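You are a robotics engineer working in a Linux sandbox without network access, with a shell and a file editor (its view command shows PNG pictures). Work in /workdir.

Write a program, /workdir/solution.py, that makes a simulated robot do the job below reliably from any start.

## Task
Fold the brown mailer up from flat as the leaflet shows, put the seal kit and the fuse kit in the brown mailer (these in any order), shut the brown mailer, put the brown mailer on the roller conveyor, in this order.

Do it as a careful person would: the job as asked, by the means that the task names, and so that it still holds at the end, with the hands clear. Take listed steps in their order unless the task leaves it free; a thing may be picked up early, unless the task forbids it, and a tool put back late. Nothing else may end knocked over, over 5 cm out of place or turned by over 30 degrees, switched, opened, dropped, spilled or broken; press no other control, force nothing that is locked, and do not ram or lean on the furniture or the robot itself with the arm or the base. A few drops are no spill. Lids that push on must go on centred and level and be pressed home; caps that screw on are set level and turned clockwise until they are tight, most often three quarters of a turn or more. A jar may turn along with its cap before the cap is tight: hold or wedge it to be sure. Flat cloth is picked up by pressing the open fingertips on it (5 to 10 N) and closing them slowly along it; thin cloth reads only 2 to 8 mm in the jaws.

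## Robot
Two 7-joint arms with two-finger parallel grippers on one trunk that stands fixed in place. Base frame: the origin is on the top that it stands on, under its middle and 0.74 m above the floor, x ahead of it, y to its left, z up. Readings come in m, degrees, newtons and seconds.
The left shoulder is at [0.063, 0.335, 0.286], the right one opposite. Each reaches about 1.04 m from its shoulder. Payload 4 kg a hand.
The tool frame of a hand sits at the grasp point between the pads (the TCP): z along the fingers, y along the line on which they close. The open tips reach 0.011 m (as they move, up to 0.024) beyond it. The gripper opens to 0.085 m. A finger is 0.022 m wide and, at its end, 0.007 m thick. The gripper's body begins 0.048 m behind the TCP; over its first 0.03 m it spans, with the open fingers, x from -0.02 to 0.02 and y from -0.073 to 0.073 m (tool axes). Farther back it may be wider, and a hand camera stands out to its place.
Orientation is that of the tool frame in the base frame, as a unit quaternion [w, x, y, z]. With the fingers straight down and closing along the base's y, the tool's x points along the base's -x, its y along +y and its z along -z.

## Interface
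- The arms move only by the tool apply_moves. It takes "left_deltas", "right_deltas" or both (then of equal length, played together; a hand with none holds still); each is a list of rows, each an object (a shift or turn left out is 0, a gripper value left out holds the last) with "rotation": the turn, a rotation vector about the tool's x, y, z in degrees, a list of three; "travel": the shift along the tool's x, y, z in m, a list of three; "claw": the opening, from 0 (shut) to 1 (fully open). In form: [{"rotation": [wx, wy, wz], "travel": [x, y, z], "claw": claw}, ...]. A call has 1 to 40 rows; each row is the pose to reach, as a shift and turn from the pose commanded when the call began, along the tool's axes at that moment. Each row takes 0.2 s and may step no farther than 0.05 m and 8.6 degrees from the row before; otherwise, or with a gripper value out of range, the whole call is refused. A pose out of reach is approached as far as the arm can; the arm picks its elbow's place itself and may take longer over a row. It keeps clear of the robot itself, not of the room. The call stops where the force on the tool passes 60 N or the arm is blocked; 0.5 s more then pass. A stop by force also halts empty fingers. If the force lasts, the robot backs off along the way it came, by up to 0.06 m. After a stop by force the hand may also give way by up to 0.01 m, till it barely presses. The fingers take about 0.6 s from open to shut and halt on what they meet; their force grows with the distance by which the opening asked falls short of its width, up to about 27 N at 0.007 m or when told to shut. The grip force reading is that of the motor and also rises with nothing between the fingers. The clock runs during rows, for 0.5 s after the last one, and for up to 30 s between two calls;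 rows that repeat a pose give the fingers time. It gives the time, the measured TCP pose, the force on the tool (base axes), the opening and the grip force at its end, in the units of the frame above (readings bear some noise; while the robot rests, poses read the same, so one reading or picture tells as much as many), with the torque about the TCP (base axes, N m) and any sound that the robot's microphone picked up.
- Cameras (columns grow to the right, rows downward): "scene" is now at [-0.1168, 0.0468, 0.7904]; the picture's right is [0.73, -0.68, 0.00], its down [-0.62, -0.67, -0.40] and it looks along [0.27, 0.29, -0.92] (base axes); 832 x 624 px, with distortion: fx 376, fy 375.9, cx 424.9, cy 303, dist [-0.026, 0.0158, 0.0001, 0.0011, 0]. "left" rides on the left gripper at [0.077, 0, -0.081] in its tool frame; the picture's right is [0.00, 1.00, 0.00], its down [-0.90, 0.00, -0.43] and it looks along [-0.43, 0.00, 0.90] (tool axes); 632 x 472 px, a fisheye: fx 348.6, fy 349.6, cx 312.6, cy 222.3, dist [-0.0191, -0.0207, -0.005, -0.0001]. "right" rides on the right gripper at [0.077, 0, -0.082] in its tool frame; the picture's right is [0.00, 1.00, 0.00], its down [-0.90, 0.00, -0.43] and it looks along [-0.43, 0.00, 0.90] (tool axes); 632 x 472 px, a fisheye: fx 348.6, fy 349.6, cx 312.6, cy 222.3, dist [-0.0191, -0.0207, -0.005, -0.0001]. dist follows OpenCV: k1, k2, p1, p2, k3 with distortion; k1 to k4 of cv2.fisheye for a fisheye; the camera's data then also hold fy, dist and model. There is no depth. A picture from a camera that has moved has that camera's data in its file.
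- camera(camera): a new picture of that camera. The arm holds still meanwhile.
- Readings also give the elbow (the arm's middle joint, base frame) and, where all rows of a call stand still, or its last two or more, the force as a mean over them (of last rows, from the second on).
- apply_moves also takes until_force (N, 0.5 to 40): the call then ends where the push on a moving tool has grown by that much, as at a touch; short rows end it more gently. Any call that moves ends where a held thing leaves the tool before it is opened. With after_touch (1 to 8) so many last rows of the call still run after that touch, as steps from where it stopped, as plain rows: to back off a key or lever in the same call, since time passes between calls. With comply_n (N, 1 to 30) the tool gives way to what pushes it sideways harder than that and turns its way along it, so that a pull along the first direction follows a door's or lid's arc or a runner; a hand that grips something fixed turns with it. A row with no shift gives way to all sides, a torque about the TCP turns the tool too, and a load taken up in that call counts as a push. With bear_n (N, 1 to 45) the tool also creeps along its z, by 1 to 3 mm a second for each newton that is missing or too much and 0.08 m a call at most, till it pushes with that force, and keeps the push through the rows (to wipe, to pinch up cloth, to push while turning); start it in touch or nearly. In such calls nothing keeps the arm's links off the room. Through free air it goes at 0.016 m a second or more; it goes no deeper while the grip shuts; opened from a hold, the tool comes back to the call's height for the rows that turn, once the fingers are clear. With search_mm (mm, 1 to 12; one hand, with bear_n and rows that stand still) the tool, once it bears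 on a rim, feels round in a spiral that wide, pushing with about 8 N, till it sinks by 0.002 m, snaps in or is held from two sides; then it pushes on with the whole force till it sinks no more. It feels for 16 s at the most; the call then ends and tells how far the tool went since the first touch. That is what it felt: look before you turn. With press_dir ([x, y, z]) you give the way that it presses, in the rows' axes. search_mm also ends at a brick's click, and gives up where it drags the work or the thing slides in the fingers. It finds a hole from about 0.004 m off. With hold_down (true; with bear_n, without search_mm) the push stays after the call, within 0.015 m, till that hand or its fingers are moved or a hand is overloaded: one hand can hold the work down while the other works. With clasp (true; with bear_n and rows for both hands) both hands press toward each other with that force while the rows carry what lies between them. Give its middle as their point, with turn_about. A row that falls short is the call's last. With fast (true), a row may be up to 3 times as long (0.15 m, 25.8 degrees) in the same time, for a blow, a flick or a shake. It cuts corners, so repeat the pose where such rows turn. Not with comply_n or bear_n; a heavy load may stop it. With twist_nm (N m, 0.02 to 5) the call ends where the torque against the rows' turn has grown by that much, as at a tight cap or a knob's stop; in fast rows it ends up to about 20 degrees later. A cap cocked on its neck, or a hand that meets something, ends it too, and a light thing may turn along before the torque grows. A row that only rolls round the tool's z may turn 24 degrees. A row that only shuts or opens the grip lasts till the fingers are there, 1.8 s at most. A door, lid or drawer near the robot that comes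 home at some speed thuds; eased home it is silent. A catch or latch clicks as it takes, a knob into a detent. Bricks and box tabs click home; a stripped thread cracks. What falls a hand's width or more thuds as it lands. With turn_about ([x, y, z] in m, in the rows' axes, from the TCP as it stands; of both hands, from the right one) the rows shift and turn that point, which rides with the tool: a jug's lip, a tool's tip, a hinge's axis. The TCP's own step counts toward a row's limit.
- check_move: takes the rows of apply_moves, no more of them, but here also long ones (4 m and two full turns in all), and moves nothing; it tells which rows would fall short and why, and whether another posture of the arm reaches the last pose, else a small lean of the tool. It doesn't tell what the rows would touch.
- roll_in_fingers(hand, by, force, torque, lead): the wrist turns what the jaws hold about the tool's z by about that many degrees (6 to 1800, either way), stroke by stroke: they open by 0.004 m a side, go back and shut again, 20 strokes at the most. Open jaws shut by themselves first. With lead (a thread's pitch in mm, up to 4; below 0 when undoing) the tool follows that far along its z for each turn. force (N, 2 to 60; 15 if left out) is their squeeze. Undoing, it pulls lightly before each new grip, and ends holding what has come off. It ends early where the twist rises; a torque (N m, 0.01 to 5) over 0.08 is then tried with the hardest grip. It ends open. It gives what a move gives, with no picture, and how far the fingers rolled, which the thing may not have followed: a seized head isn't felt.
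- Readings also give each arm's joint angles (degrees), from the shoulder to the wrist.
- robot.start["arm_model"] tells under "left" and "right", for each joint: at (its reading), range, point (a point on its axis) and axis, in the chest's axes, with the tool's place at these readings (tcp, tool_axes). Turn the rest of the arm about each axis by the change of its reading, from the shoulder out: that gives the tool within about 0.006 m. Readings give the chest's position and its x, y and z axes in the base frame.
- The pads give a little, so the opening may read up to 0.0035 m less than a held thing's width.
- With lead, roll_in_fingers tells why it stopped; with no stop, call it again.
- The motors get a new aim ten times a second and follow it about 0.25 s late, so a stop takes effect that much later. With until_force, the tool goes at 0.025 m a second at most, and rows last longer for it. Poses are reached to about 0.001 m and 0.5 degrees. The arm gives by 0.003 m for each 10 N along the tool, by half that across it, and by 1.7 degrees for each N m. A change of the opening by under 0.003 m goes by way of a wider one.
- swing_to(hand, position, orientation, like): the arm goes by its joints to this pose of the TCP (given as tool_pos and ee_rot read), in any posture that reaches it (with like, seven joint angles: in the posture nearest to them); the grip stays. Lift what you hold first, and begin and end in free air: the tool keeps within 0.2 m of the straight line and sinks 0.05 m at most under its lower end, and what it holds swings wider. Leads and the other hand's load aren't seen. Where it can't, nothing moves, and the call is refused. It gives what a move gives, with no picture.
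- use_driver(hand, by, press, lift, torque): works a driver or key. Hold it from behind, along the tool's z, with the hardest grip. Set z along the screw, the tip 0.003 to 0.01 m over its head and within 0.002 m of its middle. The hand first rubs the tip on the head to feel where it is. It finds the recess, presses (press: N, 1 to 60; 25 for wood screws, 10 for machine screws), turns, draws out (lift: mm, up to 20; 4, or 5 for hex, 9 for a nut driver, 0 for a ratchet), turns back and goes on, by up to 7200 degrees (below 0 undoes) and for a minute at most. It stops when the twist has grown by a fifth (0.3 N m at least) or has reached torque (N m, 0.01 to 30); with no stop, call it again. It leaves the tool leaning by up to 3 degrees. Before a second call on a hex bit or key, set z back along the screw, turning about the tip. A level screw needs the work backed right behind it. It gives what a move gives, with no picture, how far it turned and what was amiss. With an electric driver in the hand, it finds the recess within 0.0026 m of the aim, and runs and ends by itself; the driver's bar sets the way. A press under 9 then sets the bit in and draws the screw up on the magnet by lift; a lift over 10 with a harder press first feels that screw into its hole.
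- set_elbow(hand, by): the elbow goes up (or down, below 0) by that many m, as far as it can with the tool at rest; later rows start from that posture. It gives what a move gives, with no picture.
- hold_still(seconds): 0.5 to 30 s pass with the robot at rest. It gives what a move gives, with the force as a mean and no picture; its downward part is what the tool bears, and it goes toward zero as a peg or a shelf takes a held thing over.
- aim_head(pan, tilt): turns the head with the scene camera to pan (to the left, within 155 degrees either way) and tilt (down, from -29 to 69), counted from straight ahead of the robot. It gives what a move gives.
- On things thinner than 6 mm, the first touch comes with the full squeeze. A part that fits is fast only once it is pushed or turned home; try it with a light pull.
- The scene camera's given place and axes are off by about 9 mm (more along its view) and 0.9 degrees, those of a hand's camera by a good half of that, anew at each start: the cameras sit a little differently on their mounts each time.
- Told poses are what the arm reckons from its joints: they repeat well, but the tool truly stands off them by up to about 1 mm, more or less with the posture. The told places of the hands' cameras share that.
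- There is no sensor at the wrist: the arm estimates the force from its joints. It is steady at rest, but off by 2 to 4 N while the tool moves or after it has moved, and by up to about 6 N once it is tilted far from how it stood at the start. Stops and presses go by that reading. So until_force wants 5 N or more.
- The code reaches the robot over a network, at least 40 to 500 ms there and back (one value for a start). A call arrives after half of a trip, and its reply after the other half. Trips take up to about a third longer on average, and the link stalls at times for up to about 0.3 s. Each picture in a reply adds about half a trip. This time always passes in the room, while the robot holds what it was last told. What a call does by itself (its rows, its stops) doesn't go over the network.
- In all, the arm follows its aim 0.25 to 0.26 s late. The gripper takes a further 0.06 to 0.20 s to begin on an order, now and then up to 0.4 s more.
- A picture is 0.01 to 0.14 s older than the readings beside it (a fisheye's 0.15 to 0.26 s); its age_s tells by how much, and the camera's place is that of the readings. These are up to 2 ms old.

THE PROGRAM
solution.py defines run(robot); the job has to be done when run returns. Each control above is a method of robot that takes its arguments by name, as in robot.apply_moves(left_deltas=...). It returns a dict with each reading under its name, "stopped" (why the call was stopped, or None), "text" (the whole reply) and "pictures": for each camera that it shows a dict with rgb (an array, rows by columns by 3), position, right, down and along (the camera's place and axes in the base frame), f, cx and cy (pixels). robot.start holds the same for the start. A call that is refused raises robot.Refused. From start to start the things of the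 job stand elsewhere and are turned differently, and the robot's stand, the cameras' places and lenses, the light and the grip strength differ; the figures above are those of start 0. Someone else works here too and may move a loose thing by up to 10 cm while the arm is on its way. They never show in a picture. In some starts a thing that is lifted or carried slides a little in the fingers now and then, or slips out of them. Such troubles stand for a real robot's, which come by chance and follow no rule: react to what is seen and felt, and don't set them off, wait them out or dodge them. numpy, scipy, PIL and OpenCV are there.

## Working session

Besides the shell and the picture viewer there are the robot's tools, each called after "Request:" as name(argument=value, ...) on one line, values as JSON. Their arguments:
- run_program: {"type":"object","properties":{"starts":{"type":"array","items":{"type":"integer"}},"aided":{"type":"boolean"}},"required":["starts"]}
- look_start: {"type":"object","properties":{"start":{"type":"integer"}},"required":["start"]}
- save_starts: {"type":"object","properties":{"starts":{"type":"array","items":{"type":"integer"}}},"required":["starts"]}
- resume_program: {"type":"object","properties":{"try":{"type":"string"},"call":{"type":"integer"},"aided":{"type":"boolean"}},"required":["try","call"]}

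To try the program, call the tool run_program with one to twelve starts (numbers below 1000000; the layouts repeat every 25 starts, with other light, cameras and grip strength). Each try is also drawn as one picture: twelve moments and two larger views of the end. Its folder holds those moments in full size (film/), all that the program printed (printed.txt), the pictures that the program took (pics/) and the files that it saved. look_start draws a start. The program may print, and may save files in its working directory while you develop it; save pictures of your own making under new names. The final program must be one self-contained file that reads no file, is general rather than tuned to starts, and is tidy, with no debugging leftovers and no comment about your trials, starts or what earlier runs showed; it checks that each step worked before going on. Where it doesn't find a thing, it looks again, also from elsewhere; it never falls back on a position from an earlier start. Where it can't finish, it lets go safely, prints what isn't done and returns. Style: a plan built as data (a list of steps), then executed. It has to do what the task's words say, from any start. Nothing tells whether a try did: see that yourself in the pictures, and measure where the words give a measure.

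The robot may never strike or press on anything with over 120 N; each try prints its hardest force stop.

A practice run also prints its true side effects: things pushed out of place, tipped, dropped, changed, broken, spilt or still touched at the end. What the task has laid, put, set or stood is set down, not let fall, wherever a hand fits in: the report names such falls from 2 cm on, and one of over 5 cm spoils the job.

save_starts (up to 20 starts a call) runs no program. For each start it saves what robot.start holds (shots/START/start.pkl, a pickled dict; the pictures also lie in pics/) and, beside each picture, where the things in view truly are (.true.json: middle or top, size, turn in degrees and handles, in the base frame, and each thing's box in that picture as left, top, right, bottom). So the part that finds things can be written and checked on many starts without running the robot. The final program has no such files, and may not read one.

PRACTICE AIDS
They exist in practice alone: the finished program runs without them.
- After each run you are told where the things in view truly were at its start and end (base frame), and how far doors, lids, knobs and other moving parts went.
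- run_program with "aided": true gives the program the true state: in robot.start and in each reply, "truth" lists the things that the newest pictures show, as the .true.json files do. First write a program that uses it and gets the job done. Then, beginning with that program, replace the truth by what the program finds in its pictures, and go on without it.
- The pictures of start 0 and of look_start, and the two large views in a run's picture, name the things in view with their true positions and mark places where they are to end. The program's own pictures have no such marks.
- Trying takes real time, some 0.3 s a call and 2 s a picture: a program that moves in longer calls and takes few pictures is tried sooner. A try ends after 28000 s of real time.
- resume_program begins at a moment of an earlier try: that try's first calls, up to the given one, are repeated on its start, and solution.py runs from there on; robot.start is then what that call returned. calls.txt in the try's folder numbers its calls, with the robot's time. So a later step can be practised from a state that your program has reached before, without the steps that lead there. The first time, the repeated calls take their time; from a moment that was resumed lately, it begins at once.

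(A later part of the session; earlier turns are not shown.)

```bash
cd /workdir; cat s/e_plan.py; cat s/a_core.py
```

```text
# ---------------------------------------------------------------- the plan

class Bench(NamedTuple):
    """Where the work is done. A way is a list of frames to slide the mailer through; it is worked on at the last one."""
    parking: list       # where the kits wait, the farther spot first
    parking_via: tuple  # the spot they are carried over on the way there, if any
    turning: list       # edge and push, heading to be reached, way
    front: tuple        # hand, way
    back: tuple         # hand, way
    ears: list          # hand, side, way
    sides: list         # hand, side, way
    tuck: tuple         # hand, side, way
    wings: list         # hand, side, way
    packing: list       # way
    shutting: tuple     # hand, side, way
    carrying: list      # the spots that the shut mailer is carried over


TURNED_LEFT, TURNED_RIGHT, SQUARE = Frame(0.19, 0, -46), Frame(0.19, 0, -134), Frame(0.2, 0, -90)

OPEN_BENCH = Bench(
    parking=[Frame(0.215, -0.347, 0), Frame(0.2, -0.265, 0)], parking_via=(), turning=[],
    front=("left", [Frame(0.215, 0.14, 90)]), back=("left", [Frame(0.215, 0.03, 20), Frame(0.208, 0.005, -30), TURNED_LEFT]),
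    ears=[("right", 1, [TURNED_LEFT]), ("left", -1, [SQUARE, TURNED_RIGHT])],
    sides=[("left", -1, [TURNED_RIGHT]), ("right", 1, [SQUARE, TURNED_LEFT])],
    tuck=("right", -1, [SQUARE]), wings=[("right", 1, [SQUARE]), ("left", -1, [SQUARE])],
    packing=[SQUARE], shutting=("left", 1, [SQUARE]), carrying=[(0.29, 0.12), (0.3, 0.4)])

LEAFLET_BENCH = Bench(
    parking=[Frame(0.58, 0.325, 90), Frame(0.58, 0.2, 90)], parking_via=(0.3, 0.2),
    turning=[(TUCK_EDGE, -25, [Frame(0.04, -0.07, -90), Frame(0.04, 0.03, -90)]), (SIDE_EDGE, 45, [Frame(0.02, 0.06, -25)]),
             (EAR_EDGE, 96, [Frame(0.175, 0.125, 45)])],
    front=("left", [Frame(0.212, 0.195, 96)]), back=("left", [Frame(0.21, 0.25, 60), Frame(0.255, 0.262, -30)]),
    ears=[("left", 1, [Frame(0.315, 0.295, 65)]), ("left", -1, [Frame(0.3, 0.325, 115), Frame(0.28, 0.3, 170), Frame(0.31, 0.235, -135)])],
    sides=[("left", -1, [Frame(0.31, 0.235, -135)]), ("right", 1, [Frame(0.28, 0.21, -115), Frame(0.283, 0.16, -95)])],
    tuck=("right", -1, [Frame(0.188, 0.133, -90)]),
    wings=[("left", -1, [Frame(0.188, 0.133, -90)]), ("left", 1, [Frame(0.285, 0.195, 45)])],
    packing=[Frame(0.285, 0.195, 45)], shutting=("left", 1, [Frame(0.23, 0.12, -40), Frame(0.23, 0.06, -90)]),
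    carrying=[(0.29, -0.12), (0.3, -0.4)])


class Step(NamedTuple):
    """What is to be done, along which way the mailer is brought first, and the folds that it must show afterwards.

    A fold below zero is one that bends back in passing: it is measured, but not asked for.
    """
    says: str
    act: Callable
    args: tuple
    way: list = []
    folds: dict = {}
    slack: float = 18


def make_plan(bench, kits, conveyor):
    """The steps of the job, in the leaflet's order."""
    def both_ears(wall, angle):
        return {(wall + " ear", side): angle for side in (1, -1)}

    def parking_order(kit):
        return beside_mast(kits[kit]), np.hypot(kits[kit].x - bench.parking[0].x, kits[kit].y - bench.parking[0].y)

    spots = dict(zip(sorted(kits, key=parking_order), bench.parking))
    return [
        *(Step(f"put the {kit.name} aside", park_kit, (kit, spot, bench.parking_via)) for kit, spot in spots.items()),
        *(Step("turn the blank", turn_blank, (*edge, yaw), way) for edge, yaw, way in bench.turning),
        Step("raise the front wall", raise_front_wall, bench.front[:1], bench.front[1], {"front": 92, **both_ears("front", -28)}),
        Step("measure the mailer from all sides", lambda arms, eyes: eyes.calibrate(1), (), bench.back[1]),
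        Step("raise the back wall", raise_back_wall, bench.back[:1], bench.back[1], {"back": 90, "lid": -41, **both_ears("back", -40)}),
        *(Step("fold in the ears of one end", fold_ears, (hand, side), way, {("front ear", side): 86, ("back ear", side): 86})
          for hand, side, way in bench.ears),
        *(Step("roll in the wall of one end", fold_side, (hand, side), way, {("outer", side): 90, ("rim", side): 88, ("inner", side): 91})
          for hand, side, way in bench.sides),
        Step("bend the tuck flap", crease_tuck, bench.tuck[:2], bench.tuck[2], {"tuck": 74}),
        *(Step("bend a wing of the lid", crease_wing, (hand, side), way, {("wing", side): 94}) for hand, side, way in bench.wings),
        Step("put the fuse kit in the mailer", pack_kit, (FUSE_KIT, spots[FUSE_KIT], 90, CARD), bench.packing),
        Step("put the seal kit in the mailer", pack_kit, (SEAL_KIT, spots[SEAL_KIT], 0, CARD + KIT_HEIGHT), bench.packing),
        Step("shut the mailer", shut_lid, bench.shutting[:2], bench.shutting[2], {"lid": 90, "tuck": 89, "back": 91}, 7),
        Step("put the mailer on the conveyor", carry_to_conveyor, (conveyor, bench.carrying))]


def survey(arms, eyes):
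    """Looks the table over and makes the plan."""
    arms.note(arms.robot.aim_head(pan=0, tilt=66))
    arms.withdraw()
    eyes.calibrate(2)
    eyes.note_clutter()
    kits = {kit: eyes.place_of(kit) for kit in (FUSE_KIT, SEAL_KIT)}
    return make_plan(LEAFLET_BENCH if eyes.leaflet_ahead() else OPEN_BENCH, kits, eyes.find_conveyor())


def perform(arms, eyes, step, again):
    """Does one step and checks the folds that it should leave."""
    if again:
        eyes.take_stock(step.folds)
    elif step.way or step.folds:
        eyes.find_mailer()
    if step.way:
        bring(arms, eyes, step.way)
    step.act(arms, eyes, *step.args)
    arms.withdraw()
    if step.folds:
        eyes.find_mailer(step.folds)
        wrong = [crease for crease, angle in step.folds.items() if angle > 0 and abs(eyes.folds[crease] - angle) > step.slack]
        expect(not wrong, f"these folds are not as they should be: {wrong}")


def persist(arms, what, action):
    """Tries an action up to four times, drawing the hands back after each failure."""
    for attempt in range(4):
        try:
            return action(attempt > 0)
        except (Trouble, arms.robot.Refused) as trouble:
            print(f"Could not {what}: {trouble}.")
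            arms.withdraw(broken_off=True)
    raise Trouble(f"could not {what}")


def run(robot):
    arms = Arms(robot)
    eyes, plan = Eyes(robot, arms), []
    try:
        plan = persist(arms, "look the table over", lambda again: survey(arms, eyes))
        while plan:
            arms.sounds = ""
            persist(arms, plan[0].says, lambda again: perform(arms, eyes, plan[0], again))
            plan.pop(0)
        print("The mailer is folded, packed, shut and on the conveyor.")
    except (Trouble, robot.Refused) as trouble:
        print(f"Stopped: {trouble}. Not done: {'; '.join(step.says for step in plan) or 'the whole job'}.")
"""Folds a mailer up from its flat blank, packs two kits in it, shuts it and sets it on the conveyor.

Lengths are in metres and angles in degrees. The mailer's frame has its origin under the middle of the
floor panel, x along its length and y toward the lid; `side` (+1 or -1) names the end at +x or -x.
"""
import itertools
from typing import Callable, NamedTuple

import cv2
import numpy as np
from scipy.optimize import least_squares
from scipy.spatial.transform import Rotation


class Trouble(Exception):
    """A step did not have its effect."""


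def expect(condition, complaint):
    if not condition:
        raise Trouble(complaint)


# ---------------------------------------------------------------- geometry

X, Y, UP = np.eye(3)


def vec(*values):
    return np.array(values, float)


def unit(v):
    return np.asarray(v, float) / np.linalg.norm(v)


def turn(axis, angle):
    return Rotation.from_rotvec(unit(axis) * np.radians(angle)).as_matrix()


def turn_between(a, b):
    """The rotation vector that takes the axes a to the axes b, in the axes a."""
    return np.degrees(Rotation.from_matrix(a.T @ b).as_rotvec())


def polar(angle, radius=1.0):
    return radius * vec(np.cos(np.radians(angle)), np.sin(np.radians(angle)))


def wrap(angle):
    return (angle + 180) % 360 - 180


def axes(fingers, camera):
    """Tool axes from the way the fingers point and the side that the camera is on."""
    z = unit(fingers)
    x = unit(camera - z * (camera @ z))
    return np.column_stack([x, np.cross(z, x), z])


class Frame(NamedTuple):
    """A place and heading on the table."""
    x: float
    y: float
    yaw: float

    @property
    def axes(self):
        return turn(UP, self.yaw)

    def point(self, *local):
        return vec(self.x, self.y, 0) + self.axes @ vec(*local)

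    def way(self, *local):
        return self.axes @ vec(*local)

    def child(self, x, y, yaw=0.0):
        return Frame(*self.point(x, y, 0)[:2], self.yaw + yaw)

    def toward(self, other, part):
        return Frame(*(vec(*self) + part * vec(other.x - self.x, other.y - self.y, wrap(other.yaw - self.yaw))))

    def near(self, other, distance, angle):
        return np.hypot(self.x - other.x, self.y - other.y) < distance and abs(wrap(self.yaw - other.yaw)) < angle

    def down(self, camera, lean_x=0.0, lean_y=0.0):
        """Tool axes with the fingers down, the camera toward `camera` and the wrist leaning toward x and y."""
        lean = Rotation.from_rotvec(np.radians([-lean_y, lean_x, 0])).as_matrix()
        return self.axes @ lean @ axes(-UP, camera)


# ---------------------------------------------------------------- the hands and arms

HANDS = ("left", "right")
OTHER = {"left": "right", "right": "left"}
SIGN = {"left": 1, "right": -1}
OPENING = 0.085
FINGER_HALF_WIDTH = 0.011
FINGER_THICKNESS = 0.007
UPPER_ARM, FOREARM, WRIST_TO_TCP = 0.4208, 0.3143, 0.3095
JOINT_LIMITS = vec(175, 126, 175, 145, 175, 117, 175)
SWING_HEIGHT = 0.30


class Pose(NamedTuple):
    p: np.ndarray
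    axes: np.ndarray
    claw: float

    def shifted(self, shift):
        return self._replace(p=self.p + shift)

    def backed(self, distance):
        return self.shifted(-distance * self.axes[:, 2])

    def opened(self, claw):
        return self._replace(claw=claw)

    @property
    def tip(self):
        return self.p + self.axes[:, 2] * finger_reach(self.claw)


def finger_reach(claw):
    """How far the fingertips stand beyond the TCP at this opening."""
    return np.sqrt(0.0575 ** 2 - (0.0426 * claw - 0.0056) ** 2) - 0.033


def tip_at(point, tool, claw, x=0.0, y=0.0):
    """The pose that brings the spot (x, y) of the plane through the fingertips to `point`."""
    return Pose(point - tool @ vec(x, y, finger_reach(claw)), tool, claw)


def shoulder(hand):
    return vec(0.06, 0.33 * SIGN[hand], 0.2857)


def posture(hand, pose):
    """Joint angles, elbow and wrist for a pose, with the elbow up; None where it is out of reach."""
    start, wrist, s = shoulder(hand), pose.p - pose.axes[:, 2] * WRIST_TO_TCP, SIGN[hand]
    span = np.linalg.norm(wrist - start)
    if not UPPER_ARM - FOREARM < span < UPPER_ARM + FOREARM:
        return None
    line = (wrist - start) / span
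    along = (UPPER_ARM ** 2 - FOREARM ** 2 + span ** 2) / (2 * span)
    elbow = start + line * along + unit(UP - line * line[2]) * np.sqrt(UPPER_ARM ** 2 - along ** 2)
    link, angles = np.eye(3), []
    for limb in (elbow - start, wrist - elbow, pose.axes[:, 2]):
        x, y, z = link.T @ unit(limb)
        ahead = 1 if angles or x * line[0] + y * line[1] >= 0 else -1
        angles += np.degrees([np.arctan2(ahead * y, ahead * x), ahead * np.arccos(np.clip(z, -1, 1))]).tolist()
        link = link @ turn(UP, angles[-2]) @ turn(Y, angles[-1])
    x, y, _ = link.T @ -pose.axes[:, 0]
    return vec(*angles, np.degrees(np.arctan2(y, x))) * vec(-s, 1, s, 1, s, 1, s), elbow, wrist


def arm_balls(hand, pose, elbow, wrist):
    """Balls (x, y, z, radius) that cover a hand and its arm."""
    jaw, knuckle = OPENING / 2 * pose.claw, 0.042 + 0.013 * pose.claw
    local = [(0, s * y, z, r) for s in (1, -1)
             for y, z, r in ((jaw + 0.004, 0.01, 0.012), (jaw + 0.015, -0.015, 0.016), (knuckle, -0.055, 0.021))]
    local += [(0, 0, -z, 0.043) for z in (0.09, 0.14, 0.2, 0.26)]
    local += [(0.083, 0, -0.093, 0.024), (-0.038, 0, -0.095, 0.02), (0.058, 0.018, -0.147, 0.034), (0.058, -0.018, -0.147, 0.034)]
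    local = np.array(local)
    links = np.vstack([np.linspace(wrist, elbow, 6), np.linspace(elbow, shoulder(hand), 7)[1:5]])
    return np.vstack([np.column_stack([pose.p + local[:, :3] @ pose.axes.T, local[:, 3]]),
                      np.column_stack([links, np.full(len(links), 0.047)])])


# Upright posts of the robot: x, y, radius, bottom, top.
POSTS = [(0, 0, 0.046, 0, 0.09), (-0.005, 0, 0.028, 0, 0.9), (0.04, 0, 0.028, 0.08, 0.1), (-0.07, 0, 0.032, 0, 0.03),
         (0.06, 0.33, 0.047, 0, 0.3), (0.06, -0.33, 0.047, 0, 0.3)]


def leeway(hand, pose):
    """The least room that a pose leaves to the robot's posts, to the table, and to the joints' ends (2 mm a degree)."""
    found = posture(hand, pose)
    if found is None:
        return -1.0
    angles, elbow, wrist = found
    x, y, z, radius = arm_balls(hand, pose, elbow, wrist).T
    rooms = [0.002 * np.min(JOINT_LIMITS - abs(angles)), 0.002 * (angles[3] - 15), np.min((z - radius)[6:])]
    for px, py, thick, bottom, top in POSTS:
        beside = np.hypot(x - px, y - py) - thick
        beyond = np.maximum(0, np.maximum(z - top, bottom - z))
        rooms.append(np.min(np.where(beyond > 0, np.hypot(np.maximum(beside, 0), beyond), beside) - radius))
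    return min(rooms)


def path_leeway(hand, poses):
    """The least leeway along a path; none where a joint would have to wrap round."""
    least = min(leeway(hand, pose) for pose in poses)
    if least > -1 and np.abs(np.diff([posture(hand, pose)[0] for pose in poses], axis=0)).max() > 150:
        return -0.5
    return least


class Arms:
    """Moves the hands through poses given in the base frame and keeps the latest readings."""

    def __init__(self, robot):
        self.robot, self.reading, self.sounds, self.aim = robot, dict(robot.start), "", {}
        self.pressing, self.landing = None, None
        for hand in HANDS:
            self.aim[hand] = self.measured(hand, min(1.0, self.width(hand) / OPENING))

    def note(self, reply):
        self.reading.update(reply)
        self.sounds += str(reply.get("heard") or "")
        return reply.get("stopped")

    def measured(self, hand, claw=None):
        w, x, y, z = self.reading[hand + "_ee_rot"]
        return Pose(vec(*self.reading[hand + "_tool_pos"]), Rotation.from_quat([x, y, z, w]).as_matrix(),
                    self.aim[hand].claw if claw is None else claw)

    def width(self, hand):
        return self.reading[hand + "_width"]

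    def force(self, hand):
        return vec(*self.reading[hand + "_force"])

    def rows(self, hand, poses, step=0.03, twist=7.0):
        """The poses with as many between them as keep each row within `step` and `twist`."""
        rows, last = [], self.aim[hand]
        for pose in poses:
            spin = turn_between(last.axes, pose.axes)
            count = max(1, int(np.ceil(max(np.linalg.norm(pose.p - last.p) / step, np.linalg.norm(spin) / twist))))
            rows += [Pose(last.p + t * (pose.p - last.p), last.axes @ Rotation.from_rotvec(np.radians(t * spin)).as_matrix(),
                          last.claw + t * (pose.claw - last.claw)) for t in np.arange(1, count + 1) / count]
            last = pose
        return rows

    def deltas(self, hand, rows):
        start = self.aim[hand]
        return [{"travel": (start.axes.T @ (row.p - start.p)).tolist(), "rotation": turn_between(start.axes, row.axes).tolist(),
                 "claw": float(np.clip(row.claw, 0, 1))} for row in rows]

    def play(self, paths, **options):
        """Runs rows for one hand or both; returns why they were stopped, if they were."""
        count = max(map(len, paths.values()))
        for first in range(0, count, 40):
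            part = {hand: (rows + rows[-1:] * count)[first:min(count, first + 40)] for hand, rows in paths.items()}
            stopped = self.note(self.robot.apply_moves(**{hand + "_deltas": self.deltas(hand, rows) for hand, rows in part.items()}, **options))
            for hand, rows in part.items():
                fell_short = np.linalg.norm(self.measured(hand).p - rows[-1].p) > 0.03
                self.aim[hand] = self.measured(hand, rows[-1].claw) if stopped or fell_short or "bear_n" in options else rows[-1]
            if stopped:
                return stopped
        return None

    def move(self, hand, *poses, step=0.03, twist=7.0, pause=0):
        """Goes through the poses, and on from there where a flap that slid off the fingers ended the call."""
        poses += poses[-1:] * pause
        for _ in range(4):
            rows = self.rows(hand, poses, step, twist)
            stopped = self.play({hand: rows})
            if not stopped:
                break
            expect("left the tool" in stopped, f"the {hand} hand was stopped: {stopped}")
            poses = tuple(rows[int(np.argmin([np.linalg.norm(row.p - self.aim[hand].p) for row in rows])):])
        expect(np.linalg.norm(self.aim[hand].p - poses[-1].p) < 0.005, f"the {hand} hand did not get where it was sent")

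    def feel(self, hand, pose, force=6, step=0.002):
        """Moves slowly toward a pose; tells whether something was touched on the way."""
        return bool(self.play({hand: self.rows(hand, [pose], step)}, until_force=force))

    def bear(self, hand, force):
        """Presses down with a hand and leaves it pressing."""
        pose, self.pressing, self.landing = self.aim[hand], hand, self.measured(hand).tip
        self.play({hand: [pose] * 5}, bear_n=force, hold_down=True, press_dir=(pose.axes.T @ -UP).tolist())

    def crept(self, frame):
        """The frame of the work, which has crept along with the pressing hand since that landed on it."""
        return Frame(*(frame.point(0, 0, 0) + self.measured(self.pressing).tip - self.landing)[:2], frame.yaw)

    def settle(self, hand):
        """Takes the measured pose for the commanded one and returns to the aim, so that no drift is left."""
        goal = self.aim[hand]
        self.move(hand, goal, goal)
        self.aim[hand] = self.measured(hand)
        self.move(hand, goal, goal)

    def sound_table(self, hand, pose):
        """Feels for the table below a pose; returns the height at which the fingertips just clear it."""
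        level = pose.shifted(-pose.tip[2] * UP)
        self.move(hand, level.shifted(0.006 * UP))
        self.settle(hand)
        for _ in range(2):
            self.feel(hand, level.shifted(-0.003 * UP), 5)
            height = max(self.measured(hand).tip[2], -0.001) + 0.0005
            if height < 0.0017:
                break
        expect(height < 0.0027, "the fingers came down on the card, not beside it")
        return height

    def wait(self, seconds):
        self.note(self.robot.hold_still(seconds=seconds))

    @staticmethod
    def overhead(hand, pose):
        """A pose above the given one, high enough to swing from and within the arm's reach."""
        pose = pose.shifted(UP * max(0, SWING_HEIGHT - pose.tip[2]))
        while np.linalg.norm((pose.p - shoulder(OTHER[hand]))[:2]) < 0.22:
            pose = pose.shifted(0.01 * unit(vec(1, SIGN[hand], 0)))
        while np.linalg.norm(pose.backed(WRIST_TO_TCP).p - shoulder(hand)) > UPPER_ARM + FOREARM - 0.02:
            pose = pose.shifted(0.01 * unit((shoulder(hand) - pose.p) * vec(1, 1, 0)))
        while posture(hand, pose)[0][5] > JOINT_LIMITS[5] - 2:
            pose = pose._replace(axes=turn(np.cross(UP, pose.p - shoulder(hand)), -4) @ pose.axes)
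        return pose

    def travel(self, hand, goal):
        """Goes up, over by the joints, which puts the elbow up again, and down to the goal."""
        start, end = self.overhead(hand, self.aim[hand]), self.overhead(hand, goal)
        self.move(hand, start.opened(goal.claw) if self.aim[hand].tip[2] > 0.2 else start, step=0.045)
        x, y, z, w = Rotation.from_matrix(end.axes).as_quat()
        like = np.clip(posture(hand, end)[0], 2 - JOINT_LIMITS, JOINT_LIMITS - 2)
        try:
            stopped = self.note(self.robot.swing_to(hand=hand, position=end.p.tolist(), orientation=[w, x, y, z], like=like.tolist()))
            self.aim[hand] = self.measured(hand)
            expect(not stopped, f"the {hand} arm was stopped: {stopped}")
        except self.robot.Refused:
            expect(path_leeway(hand, [self.aim[hand]] + self.rows(hand, [end])) > 0, f"the {hand} arm found no way")
        self.move(hand, end, goal, step=0.045)

    def rest(self, hand, heading=25):
        """Takes a hand out of the way, with its arm turned by `heading` to its own side."""
        out = Frame(*shoulder(hand)[:2], heading * SIGN[hand])
        goal = Pose(out.point(0.34, 0, 0.34), out.down(X), self.aim[hand].claw)
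        if np.linalg.norm(self.aim[hand].p - goal.p) > 0.02:
            self.travel(hand, goal)

    def let_go(self):
        """Takes the pressing hand off the work."""
        hand, self.pressing = self.pressing, None
        pose = self.measured(hand).shifted(0.015 * UP)
        self.move(hand, pose, pose)
        self.aim[hand] = self.measured(hand)
        self.move(hand, pose.backed(0.11))

    def release(self, hand):
        """Breaks off whatever a hand is doing: sets down what it carries, opens it a little and draws it back."""
        pose = self.aim[hand] = self.measured(hand)
        if self.width(hand) > pose.claw * OPENING + 0.03:
            self.feel(hand, pose.shifted(-pose.tip[2] * UP), 5)
        if pose.tip[2] < 0.25:
            loose = self.aim[hand].opened(min(1.0, (self.width(hand) + 0.01) / OPENING))
            self.play({hand: self.rows(hand, [loose] * 4 + [loose.backed(0.08)], step=0.015)})

    def withdraw(self, broken_off=False):
        """Takes both hands out of the way, the one that presses last."""
        free = [hand for hand in HANDS if hand != self.pressing]
        for hand in free if broken_off else ():
            self.release(hand)
        for hand in sorted(free, key=lambda hand: -self.aim[hand].p[2]):
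            self.rest(hand)
        if holder := self.pressing:
            self.let_go()
            self.rest(holder)
```

```bash
cd /workdir; ls runs | tail -40; cat runs/054_start7045/printed.txt; tail -30 runs/054_start7045/calls.txt | cut -c1-260; ls runs/054_start7045 runs/054_start7045/pics | tail -30; cat w/rp.py; cat w/chk.py
```

```text
049_start144
049_start177
050_start115
050_start116
050_start117
050_start118
050_start123
050_start136
050_start200
050_start202
050_start203
050_start207
050_start219
050_start221
051_start5301
051_start5304
051_start5305
051_start5306
051_start5308
051_start5309
051_start5310
051_start5312
051_start5313
051_start5314
051_start5320
051_start5322
052_start5320
053_start5320
054_start7000
054_start7002
054_start7003
054_start7011
054_start7016
054_start7019
054_start7020
054_start7023
054_start7024
054_start7027
054_start7045
054_start7070
Could not put the mailer on the conveyor: the mailer is out of reach.
Could not put the mailer on the conveyor: the mailer is out of reach.
Could not put the mailer on the conveyor: the mailer is out of reach.
Could not put the mailer on the conveyor: the mailer is out of reach.
Stopped: could not put the mailer on the conveyor. Not done: put the mailer on the conveyor.
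620 1493.0 s apply_moves
621 1494.4 s apply_moves
622 1495.7 s apply_moves
623 1497.0 s apply_moves
624 1499.9 s apply_moves
625 1502.3 s apply_moves
626 1503.9 s apply_moves
627 1505.4 s apply_moves
628 1507.7 s apply_moves
629 1510.0 s apply_moves
630 1511.7 s apply_moves
631 1513.2 s apply_moves
632 1514.6 s apply_moves
633 1516.0 s apply_moves
634 1517.1 s apply_moves
635 1518.8 s apply_moves
636 1527.5 s hold_still
637 1529.7 s apply_moves
638 1531.3 s apply_moves
639 1536.5 s swing_to
640 1537.6 s apply_moves
641 1539.4 s apply_moves
642 1548.4 s swing_to
643 1549.6 s apply_moves
644 1550.1 s camera
645 1550.6 s camera
646 1551.0 s camera
647 1551.8 s camera
648 1552.6 s camera
649 1553.4 s camera
616_scene.json
616_scene.png
625_left.json
625_left.png
630_left.json
630_left.png
641_scene.json
641_scene.png
642_scene.json
642_scene.png
650_scene.json
650_scene.png
651_right.json
651_right.png
655_scene.json
655_scene.png
656_right.json
656_right.png
682_scene.json
682_scene.png
683_left.json
683_left.png
684_right.json
684_right.png
685_scene.json
685_scene.png
686_scene.json
686_scene.png
687_scene.json
687_scene.png
"""replay the vision of an unaided run: python3 rp.py RUN  [step:attempt:fails-after-act ...]"""
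import pickle,glob,sys
from mock import *
from PIL import Image
def load(png):
    c=json.load(open(png[:-4]+'.json')); c['rgb']=np.array(Image.open(png).convert('RGB')); return c
import mock; S.slide=mock._slide; S.turn_blank=mock._turn
class Rep(Mock):
    def __init__(s,run):
        Mock.__init__(s,F(0,0,0)); fs=sorted(glob.glob(f'/workdir/runs/{run}/pics/*.png'),key=lambda f:int(f.split('/')[-1].split('_')[0]))
        s.start['pictures']={f.split('_')[-1][:-4]:load(f) for f in fs[:3]}; s.fs=fs[3:]; s.k=0
    def check(s,h): pass
    def aim_head(s,**k): return s.reply()
    def camera(s,camera):
        f=s.fs[s.k]; assert camera in f.split('/')[-1],(f,camera); s.k+=1; return {'pictures':{camera:load(f)}}
    def last(s): return s.fs[s.k-1].split('/')[-1][:-4]
def short(n): return n if isinstance(n,str) else ''.join(w[0] for w in n[0].split())+'+-'[n[1]<0]
def show(m,e): print('   ',m.last(),np.round(e.box,4),' '.join(f'{short(k)}={v:.0f}' for k,v in e.folds.items()))
def begin(run):
    m=Rep(run); arms=S.Arms(m); e=S.Eyes(m,arms); return m,arms,e,S.survey(arms,e)
from v import *
import sys
runs=sorted(glob.glob(f'/workdir/runs/{sys.argv[1]}_*')); ims=[]
for r in runs:
    fs=sorted(glob.glob(r+'/pics/*_scene.png'),key=lambda f:int(f.split('/')[-1].split('_')[0]))
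    g=grey(load(fs[0])); B=int(r.split('start')[1])%25 in (2,3,19)
    c=V.vec(0.285,0.195,0.03) if B else V.vec(0.2,0,0.03)
    pick=None
    for f in fs[-16:]:
        v=V.View('scene',load(f),g,Z); x,y=v.project(c).astype(int)
        if v.mask(V.SEAL_KIT.colour)[y-25:y+25,x-25:x+25].mean()>0.15: pick=(f,x,y); break
    f,x,y=pick; im=cv2.resize(load(f)['rgb'][y-90:y+70,x-80:x+80],None,fx=2,fy=2,interpolation=cv2.INTER_CUBIC)
    cv2.putText(im,r[-3:],(5,22),0,.8,(255,255,0),2); ims.append(im)
sheet(ims,4,320,320)
```

```bash
cd /workdir; cat s/b_vision.py
```

```text
# ---------------------------------------------------------------- pictures

CELL = 0.004
GRID = np.stack(np.meshgrid(np.arange(-0.4, 0.8, CELL), np.arange(-0.9, 0.9, CELL), 0.0, indexing="ij"), axis=-1)[:, :, 0]


def sample(image, pixels):
    pixels = pixels.astype(np.float32)
    return cv2.remap(image, pixels[..., 0], pixels[..., 1], cv2.INTER_LINEAR)


def paint(size, sheets, pixels):
    """A mask of the sheets, whose points lie at these pixels."""
    mask = np.zeros(size, np.uint8)
    for loop in np.split(pixels, np.cumsum([len(sheet.points) for sheet in sheets])[:-1]):
        cv2.fillPoly(mask, [np.int32(np.clip(loop, -2000, 2000) * 8)], 1, shift=3)
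    return mask


class View:
    """A picture, balanced so that the table is grey. `mount` is the camera's error: a shift and a turn in its own axes."""

    def __init__(self, camera, picture, grey, mount):
        self.camera, self.picture, self.mount, self.eye = camera, picture, mount, vec(*picture["position"])
        self.rgb = cv2.GaussianBlur(np.float32(picture["rgb"] / grey), (0, 0), 0.6)
        self.hue, self.saturation, self.value = cv2.split(cv2.cvtColor(self.rgb, cv2.COLOR_RGB2HSV))
        self.clutter = np.zeros_like(self.value)

    def mask(self, colour):
        return np.float32((abs(wrap(self.hue - colour.hue)) < colour.spread) & (self.saturation > colour.saturation) & (self.value > 0.12))

    def project(self, points):
        told = self.picture
        local = (points - self.eye) @ np.column_stack([told["right"], told["down"], told["along"]])
        x, y, z = np.moveaxis((local - self.mount[:3]) @ Rotation.from_rotvec(self.mount[3:]).as_matrix(), -1, 0)
        if told["model"] == "fisheye":
            radius = np.hypot(x, y) + 1e-9
            angle = np.minimum(np.arctan2(radius, z), 1.4)
            scale = angle * np.polyval([*told["dist"][::-1], 1], angle ** 2) / radius
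            u, v = x * scale, y * scale
        else:
            k1, k2, p1, p2, k3 = told["dist"]
            a, b = x / np.maximum(z, 0.01), y / np.maximum(z, 0.01)
            square = np.minimum(a * a + b * b, 4)
            scale = np.polyval([k3, k2, k1, 1], square)
            u, v = a * scale + 2 * p1 * a * b + p2 * (square + 2 * a * a), b * scale + 2 * p2 * a * b + p1 * (square + 2 * b * b)
        return np.stack([told["f"] * u + told["cx"], told["fy"] * v + told["cy"]], axis=-1)

    def from_above(self, image, height=0.0):
        """The image laid flat on the grid."""
        return sample(image, self.project(GRID + height * UP))

    def covered(self, sheets, frame):
        shape = placed(sheets, frame)
        return np.maximum(*(paint(self.value.shape, sheets, self.project(shape.points + face * shape.half)) for face in (1, -1)))

    def hide_posts(self):
        """Counts what lies behind the feet of the robot's posts as clutter."""
        ring, hidden = np.array([(*polar(angle), 0) for angle in range(0, 360, 20)]), np.zeros(self.value.shape, np.uint8)
        for x, y, radius, bottom, top in POSTS:
            points = np.vstack([vec(x, y, z) + radius * ring for z in (bottom, min(top, 0.12))])
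            cv2.fillConvexPoly(hidden, cv2.convexHull(np.int32(np.clip(self.project(points), -2000, 2000))), 1)
        self.clutter = np.maximum(self.clutter, hidden)

    def outline(self, sheets, frame, margin=5):
        """The points of a shape that have `margin` free pixels beyond them: their numbers, faces, pixels and normals."""
        shape = placed(sheets, frame)
        middle = self.project(shape.points)
        along, out, face = (self.project(shape.points + 1e-3 * way) - middle
                            for way in (np.cross(shape.half, shape.outward), shape.outward, shape.half))
        normals = along[:, ::-1] * (1, -1) / (np.linalg.norm(along, axis=1, keepdims=True) + 1e-12)
        normals *= np.sign(np.sum(normals * out, axis=1, keepdims=True))
        faces = np.sign(np.sum(normals * face, axis=1, keepdims=True))
        pixels = self.project(shape.points + faces * shape.half)
        taken = sample(self.covered(sheets, frame) + self.clutter, pixels[:, None] + normals[:, None] * np.linspace(2, margin, 4)[:, None])
        framed = np.all((pixels > margin) & (pixels < np.subtract(self.value.shape[::-1], margin)), axis=1)
        numbers = np.flatnonzero(framed & (taken.max(axis=1) < 0.5))
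        return numbers, faces[numbers], pixels[numbers], normals[numbers]

    def matches(self, sheets, frame, colour, reach):
        """The outline's points that have an edge of the colour within `reach` pixels: numbers, faces, edges and normals."""
        numbers, faces, pixels, normals = self.outline(sheets, frame)
        if not len(numbers):
            return numbers, faces, pixels, normals
        steps = np.arange(-reach - 3, reach + 3.1, 0.5)
        inside = sample(self.mask(colour), pixels[:, None] + normals[:, None] * steps[:, None])
        drop = np.lib.stride_tricks.sliding_window_view(inside, 13, axis=1) @ (np.sign(np.arange(6, -7, -1)) / 6)
        best = np.argmax(drop - 0.3 * abs(steps[6:-6]) / reach, axis=1)
        edges = pixels + normals * steps[6:-6][best, None]
        pure = cv2.cvtColor(np.float32([[[colour.hue, 1, 1]]]), cv2.COLOR_HSV2RGB)[0, 0]
        for _ in range(2):
            tint = sample(self.rgb, edges[:, None] + normals[:, None] * np.linspace(-2.5, 2.5, 11)[:, None]) @ (pure - pure.mean())
            part = np.clip((tint - tint[:, -1:]) / np.maximum(tint[:, :1] - tint[:, -1:], 1e-6), 0, 1)
            edges = edges + normals * (part.sum(axis=1, keepdims=True) - 5.5) / 2
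        found = drop[np.arange(len(best)), best] > 0.6
        return numbers[found], faces[found], edges[found], normals[found]

    def agreement(self, sheets, frame, colour):
        """How many points of the outline lie on the colour's edge, and how many amid the colour; the rest are hidden."""
        slack = max(2.5, 0.005 * self.picture["f"] / np.linalg.norm(self.eye - frame.point(0, 0, 0.03)))
        _, _, pixels, normals = self.outline(sheets, frame, 2 * slack)
        if not len(pixels):
            return 0, 0
        deep, shallow, outer = sample(self.mask(colour), pixels[:, None] + normals[:, None] * slack * vec(-1, -0.5, 1)[:, None]).T > 0.5
        return np.sum((deep | shallow) & ~outer), np.sum(outer)

    def search(self, sheets, colour, near, yaws, distance):
        """The frame within `distance` of `near` at which a shape best covers a patch of its colour."""
        seen, found = self.from_above(self.mask(colour) * (self.value > colour.brightness) * (1 - self.clutter)), []
        unseen, too_far = self.from_above(self.clutter), np.hypot(GRID[..., 0] - near.x, GRID[..., 1] - near.y) > distance
        for yaw in yaws:
            rays = placed(sheets, near._replace(yaw=yaw)).points - self.eye
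            cells = ((self.eye - rays * self.eye[2] / rays[:, 2:])[:, :2] - (near.x, near.y)) / CELL
            centre = int(abs(cells).max()) + 5
            stamp = paint((2 * centre + 1,) * 2, sheets, cells[:, ::-1] + centre)
            ring = cv2.dilate(stamp, np.ones((9, 9))) - cv2.dilate(stamp, np.ones((3, 3)))
            inside, around = (cv2.filter2D(image, -1, kernel / kernel.sum(), borderType=cv2.BORDER_CONSTANT)
                              for image, kernel in ((seen + 0.2 * unseen, stamp), (seen, ring)))
            score = inside - 1.5 * around - 9 * too_far
            cell = np.unravel_index(score.argmax(), score.shape)
            found.append((score[cell], Frame(*GRID[cell][:2], yaw)))
        return max(found)[1]

    def rollers(self):
        """How much of a conveyor's top is seen striped like its rollers, at best, and the middle of that top."""
        level, wave = self.from_above(self.value, ROLLER_TOP - 0.008), np.exp(2j * np.pi * GRID[..., 0] / ROLLER_PITCH)
        mean, real, imaginary = (cv2.GaussianBlur(part, (0, 0), 1, sigmaY=7) for part in (level, level * wave.real, level * wave.imag))
        framed = cv2.erode(self.from_above(np.ones_like(self.value), ROLLER_TOP - 0.008), np.ones((15, 1)))
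        striped, stamp = framed * (np.hypot(real, imaginary) > 0.09 * mean + 0.02), np.pad(np.ones((107, 47)), 8)
        score = cv2.filter2D(striped, -1, stamp / stamp.sum() - 0.3 * (1 - stamp) / (1 - stamp).sum(), borderType=cv2.BORDER_CONSTANT)
        return score.max(), Frame(*GRID[score > score.max() - 0.02].mean(axis=0))


def fit(model, colour, values, spreads, reaches=(10, 5, 3)):
    """Adjusts `values`, each held loosely within its spread, till the model's outlines lie on the colour's edges.

    `model` turns the values into a list of views, each with the sheets and the frame that it should show.
    """
    prior, offsets = vec(*values), np.zeros(len(values))
    for reach in reaches:
        matches = [view.matches(sheets, frame, colour, reach) for view, sheets, frame in model(prior + offsets * spreads)]

        def misses(trial):
            gaps = []
            for (view, sheets, frame), (numbers, faces, edges, normals) in zip(model(prior + trial * spreads), matches):
                shape = placed(sheets, frame)
                gaps.append(np.sum((view.project(shape.points[numbers] + faces * shape.half[numbers]) - edges) * normals, axis=1))
            gaps, width = np.concatenate(gaps), reach / 4
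            return np.concatenate([np.sign(gaps) * width * np.sqrt(np.log1p((gaps / width) ** 2)), trial])

        offsets = least_squares(misses, offsets, max_nfev=12, xtol=1e-4, ftol=1e-4).x
    return prior + offsets * spreads


# ---------------------------------------------------------------- looking

CAMERAS = ("scene", *HANDS)
WORKPLACE = Frame(0.2, 0, 0)
ROLLER_PITCH, ROLLER_TOP = 0.031, 0.05


def lookouts(hand, target):
    """The poses, at various turns of the wrist, from which a hand's camera sees the spot from above."""
    def pose(yaw, lean):
        tool = Frame(0, 0, yaw).down(X, lean)
        sight = tool @ vec(-0.2, 0, 1)
        return Pose(target + sight * 0.39 / sight[2] - tool @ vec(0.077, 0, -0.081), tool, 0.0)

    turns = ([p for p in (pose(yaw, lean) for lean in (0, 10, -10, 20, -20)) if leeway(hand, p) > 0.03] for yaw in range(0, 360, 15))
    return [poses[0] for poses in turns if poses]


class Eyes:
    """Finds things in the pictures, and keeps the cameras' mounts and what was last seen of the mailer."""

    def __init__(self, robot, arms):
        self.robot, self.arms = robot, arms
        pictures = {camera: robot.start["pictures"][camera]["rgb"] for camera in CAMERAS}
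        self.greys = {camera: np.median(rgb[rgb.min(axis=2) > 60], axis=0) for camera, rgb in pictures.items()}
        self.mounts = {camera: np.zeros(6) for camera in CAMERAS}
        self.box, self.folds, self.kits, self.clutter, self.sittings = None, {}, {}, None, []

    def view(self, camera):
        view = View(camera, self.robot.camera(camera=camera)["pictures"][camera], self.greys[camera], self.mounts[camera])
        if camera == "scene" and self.clutter is not None:
            view.clutter = self.clutter
        return view

    def views_from(self, hand, poses):
        views = []
        self.arms.rest(OTHER[hand])
        for pose in poses:
            self.arms.travel(hand, pose)
            self.arms.wait(0.5)
            views.append(self.view(hand))
        self.arms.rest(hand)
        return views

    def look_round(self):
        """The head's view and, for as long as more are asked for, the hands' views of one part of the table after another."""
        yield self.view("scene")
        for hand, x, y in (("left", 0.2, -0.15), ("right", 0.2, 0.15), ("left", 0.45, 0.2), ("right", 0.3, -0.35)):
            yield from self.views_from(hand, lookouts(hand, vec(x, y, 0))[:1])

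    @staticmethod
    def likeliest(views, box, folds, guesses):
        """The folds, changed by the guess that best explains where there is card; unchanged if the views don't tell."""
        evidence = [(1 - view.clutter) * np.where(view.mask(BROWN), 1, -1.0 * (view.value > 0.5)) for view in views]

        def merit(guess):
            sheets = mailer_sheets({**folds, **guess})
            return sum(np.sum(seen[view.covered(sheets, box) > 0]) for view, seen in zip(views, evidence))

        best = max(guesses, key=merit)
        return {**folds, **best} if merit(best) > merit({}) + 100 else folds

    def measure_mailer(self, view, box, expected, guesses):
        """The mailer's frame and folds from a rough frame. The creases in `expected` are measured afresh, from the best guess on."""
        folds = {**self.folds, **expected}
        sheets = mailer_sheets(folds)
        box = Frame(*fit(lambda v: [(view, sheets, Frame(*v))], BROWN, box, vec(0.02, 0.02, 8), (10, 5)))
        views = [view, *map(self.view, HANDS)] if expected else []
        for choice in (guesses, *([{crease: angle} for angle in range(-50, 121, 10)] for crease in expected)):
            folds = self.likeliest(views, box, folds, choice)
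        values = fit(lambda v: [(view, mailer_sheets(dict(zip(folds, v[3:]))), Frame(*v[:3]))], BROWN, [*box, *folds.values()],
                     vec(0.02, 0.02, 8, *(1.5 if crease in (*expected, "back", "lid") else 0.5 for crease in folds)), (14, 6, 3))
        return Frame(*values[:3]), dict(zip(folds, values[3:]))

    def find_mailer(self, expected=(), guesses=({},)):
        """Looks for the mailer round its last place, then all over the table."""
        expected = dict(expected)
        sheets, regions = mailer_sheets({**self.folds, **expected}), [(WORKPLACE, range(0, 360, 6), 0.6)]
        if self.box:
            regions.insert(0, (self.box, self.box.yaw + np.arange(-20, 21, 4), 0.13))
        for view in self.look_round():
            for region in regions:
                box, folds = self.measure_mailer(view, view.search(sheets, BROWN, *region), expected, guesses)
                on_edge, amid = view.agreement(mailer_sheets(folds), box, BROWN)
                if on_edge > 70 and amid < (0.3 if self.sittings else 0.8) * on_edge:
                    self.box, self.folds = box, folds
                    return box
        raise Trouble("the mailer is not to be seen")

    def take_stock(self, wanted):
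        """Finds the mailer when each of the wanted folds may be as it was, half made or made."""
        before = {crease: self.folds.get(crease, 0) for crease in wanted}
        stages = ((before[crease], 0.6 * angle, angle) for crease, angle in wanted.items())
        self.find_mailer(before, [dict(zip(wanted, angles)) for angles in itertools.product(*stages)])

    def confirm(self, hand):
        """Makes sure, with a hand over the mailer, that nobody has moved it since it was last seen."""
        sheets = mailer_sheets(self.folds)
        on_edge, amid = np.sum([self.view(camera).agreement(sheets, self.box, BROWN) for camera in ("scene", hand)], axis=0)
        expect(amid < 0.3 * on_edge, "the mailer is not where it was")

    def calibrate(self, count):
        """Finds how the cameras sit, from `count` views of the mailer by each hand, and all such views taken before."""
        box, views = self.find_mailer(), []
        for hand in HANDS:
            choices = itertools.combinations(lookouts(hand, box.point(0, 0.03, 0)), count)
            views += self.views_from(hand, max(choices, default=[], key=lambda poses: (
                np.linalg.norm(turn_between(poses[0].axes, poses[-1].axes)), sum(SIGN[hand] * pose.axes[1, 0] for pose in poses))))
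        views.append(self.view("scene"))
        expect(self.find_mailer().near(box, 0.003, 1), "the mailer moved while it was being measured")
        sittings = self.sittings + [(views, mailer_sheets(self.folds), box)]

        def model(values):
            self.mounts = dict(zip(CAMERAS, values[:18].reshape(3, 6)))
            for view in itertools.chain(*(views for views, _, _ in sittings)):
                view.mount = self.mounts[view.camera]
            return [(view, sheets, Frame(*place)) for (views, sheets, _), place in zip(sittings, values[18:].reshape(-1, 3)) for view in views]

        values = fit(model, BROWN, np.concatenate([*self.mounts.values(), *(box for _, _, box in sittings)]),
                     np.concatenate([np.tile(np.repeat([0.006, 0.012], 3), 3), np.tile([0.03, 0.03, 3], len(sittings))]), (24, 12, 5, 3, 3))
        for view, sheets, place in model(values):
            on_edge, amid = view.agreement(sheets, place, BROWN)
            expect(amid < 0.2 * on_edge, "the cameras do not agree on the mailer")
        self.sittings = [(views, sheets, Frame(*place)) for (views, sheets, _), place in zip(sittings, values[18:].reshape(-1, 3))]
        self.find_mailer()

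    def note_clutter(self):
        """Marks whatever else is brown in the head's view, so that it is not taken for the mailer."""
        view = self.view("scene")
        mailer = cv2.dilate(view.covered(mailer_sheets(self.folds), self.box), np.ones((15, 15)))
        self.clutter = cv2.dilate(cv2.morphologyEx(view.mask(BROWN) * (1 - mailer), cv2.MORPH_OPEN, np.ones((5, 5))), np.ones((5, 5)))

    def leaflet_ahead(self):
        """Whether the leaflet's brown drawings stand in front of the robot."""
        x, y = GRID[..., 0], GRID[..., 1]
        return self.view("scene").from_above(self.clutter)[(abs(x - 0.55) < 0.15) & (abs(y + 0.2) < 0.2)].mean() > 0.08

    @staticmethod
    def kit_in(view, kit, near, distance):
        """The frame of a kit that lies on the table within `distance` of `near`; None if the view shows none."""
        sheets = kit.sheets()
        view.hide_posts()
        rough = view.search(sheets, kit.colour, near, range(0, 180, 10), distance)
        place = Frame(*fit(lambda v: [(view, sheets, Frame(*v))], kit.colour, rough, vec(0.02, 0.02, 10), (12, 5, 3)))
        on_edge, amid = view.agreement(sheets, place, kit.colour)
        return place if on_edge > max(14, 0.6 * len(view.outline(sheets, place)[0]), 5 * amid) else None

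    def kit_below(self, hand, kit, near, distance):
        """Looks for a kit with the hand that hovers over it and, if that shows none, once more from lower down."""
        for drop in (0, 0.035):
            self.arms.move(hand, self.arms.aim[hand].shifted(-drop * UP))
            self.arms.wait(0.5)
            if place := self.kit_in(self.view(hand), kit, near, distance):
                return place
        raise Trouble(f"the {kit.name} does not lie where it should")

    def slip_of(self, hand, kit, place, base):
        """How far along its length a kit sits from the place and height at which a hand should be holding it."""
        view, sheets = self.view(hand), [sheet.moved(np.eye(3), base * UP) for sheet in kit.sheets()]
        evidence = np.where(view.mask(kit.colour), 1, -0.5 * (view.value > 0.3))
        return max(np.arange(-0.036, 0.037, 0.002), key=lambda slip: np.sum(evidence[view.covered(sheets, place.child(slip, 0)) > 0]))

    def place_of(self, kit):
        """Where a kit was last seen; it is looked for if it has been handled since."""
        if kit not in self.kits:
            place = next(filter(None, (self.kit_in(view, kit, WORKPLACE, 0.65) for view in self.look_round())), None)
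            expect(place, f"the {kit.name} is not to be seen")
            self.kits[kit] = place
        return self.kits[kit]

    def is_packed(self, kit):
        """Whether the head sees a good part of a kit through the top of the open mailer."""
        view = self.view("scene")
        opening = view.covered([Sheet.within(rectangle(0.078, 0.052), 0).moved(np.eye(3), WALL * UP)], self.box)
        return np.sum(view.mask(kit.colour) * opening) > 0.15 * view.covered(kit.sheets(), self.box).sum()

    def find_conveyor(self):
        """Finds the rollers roughly from the head, then exactly from a hand above them."""
        rough = next((place for score, place in (view.rollers() for view in self.look_round()) if score > 0.3), None)
        expect(rough, "the conveyor is not to be seen")
        hand = max(HANDS, key=lambda hand: SIGN[hand] * rough.y)
        for pose in sorted(lookouts(hand, rough.point(0.05, 0, ROLLER_TOP)), key=lambda pose: -SIGN[hand] * pose.axes[1, 0])[:9:3]:
            score, place = self.views_from(hand, [pose])[0].rollers()
            if score > 0.7:
                return place
        raise Trouble("the conveyor is not to be seen as a whole")

    def is_on_conveyor(self, place):
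        """Whether the mailer's lid is seen over this place on the rollers."""
        top = [Sheet.within(rectangle(WING_X, FLOOR_Y), 0).moved(np.eye(3), (ROLLER_TOP + WALL) * UP)]
        return any(np.sum(view.mask(BROWN) * view.covered(top, place)) > 0.6 * max(500, view.covered(top, place).sum())
                   for view in map(self.view, CAMERAS))
```

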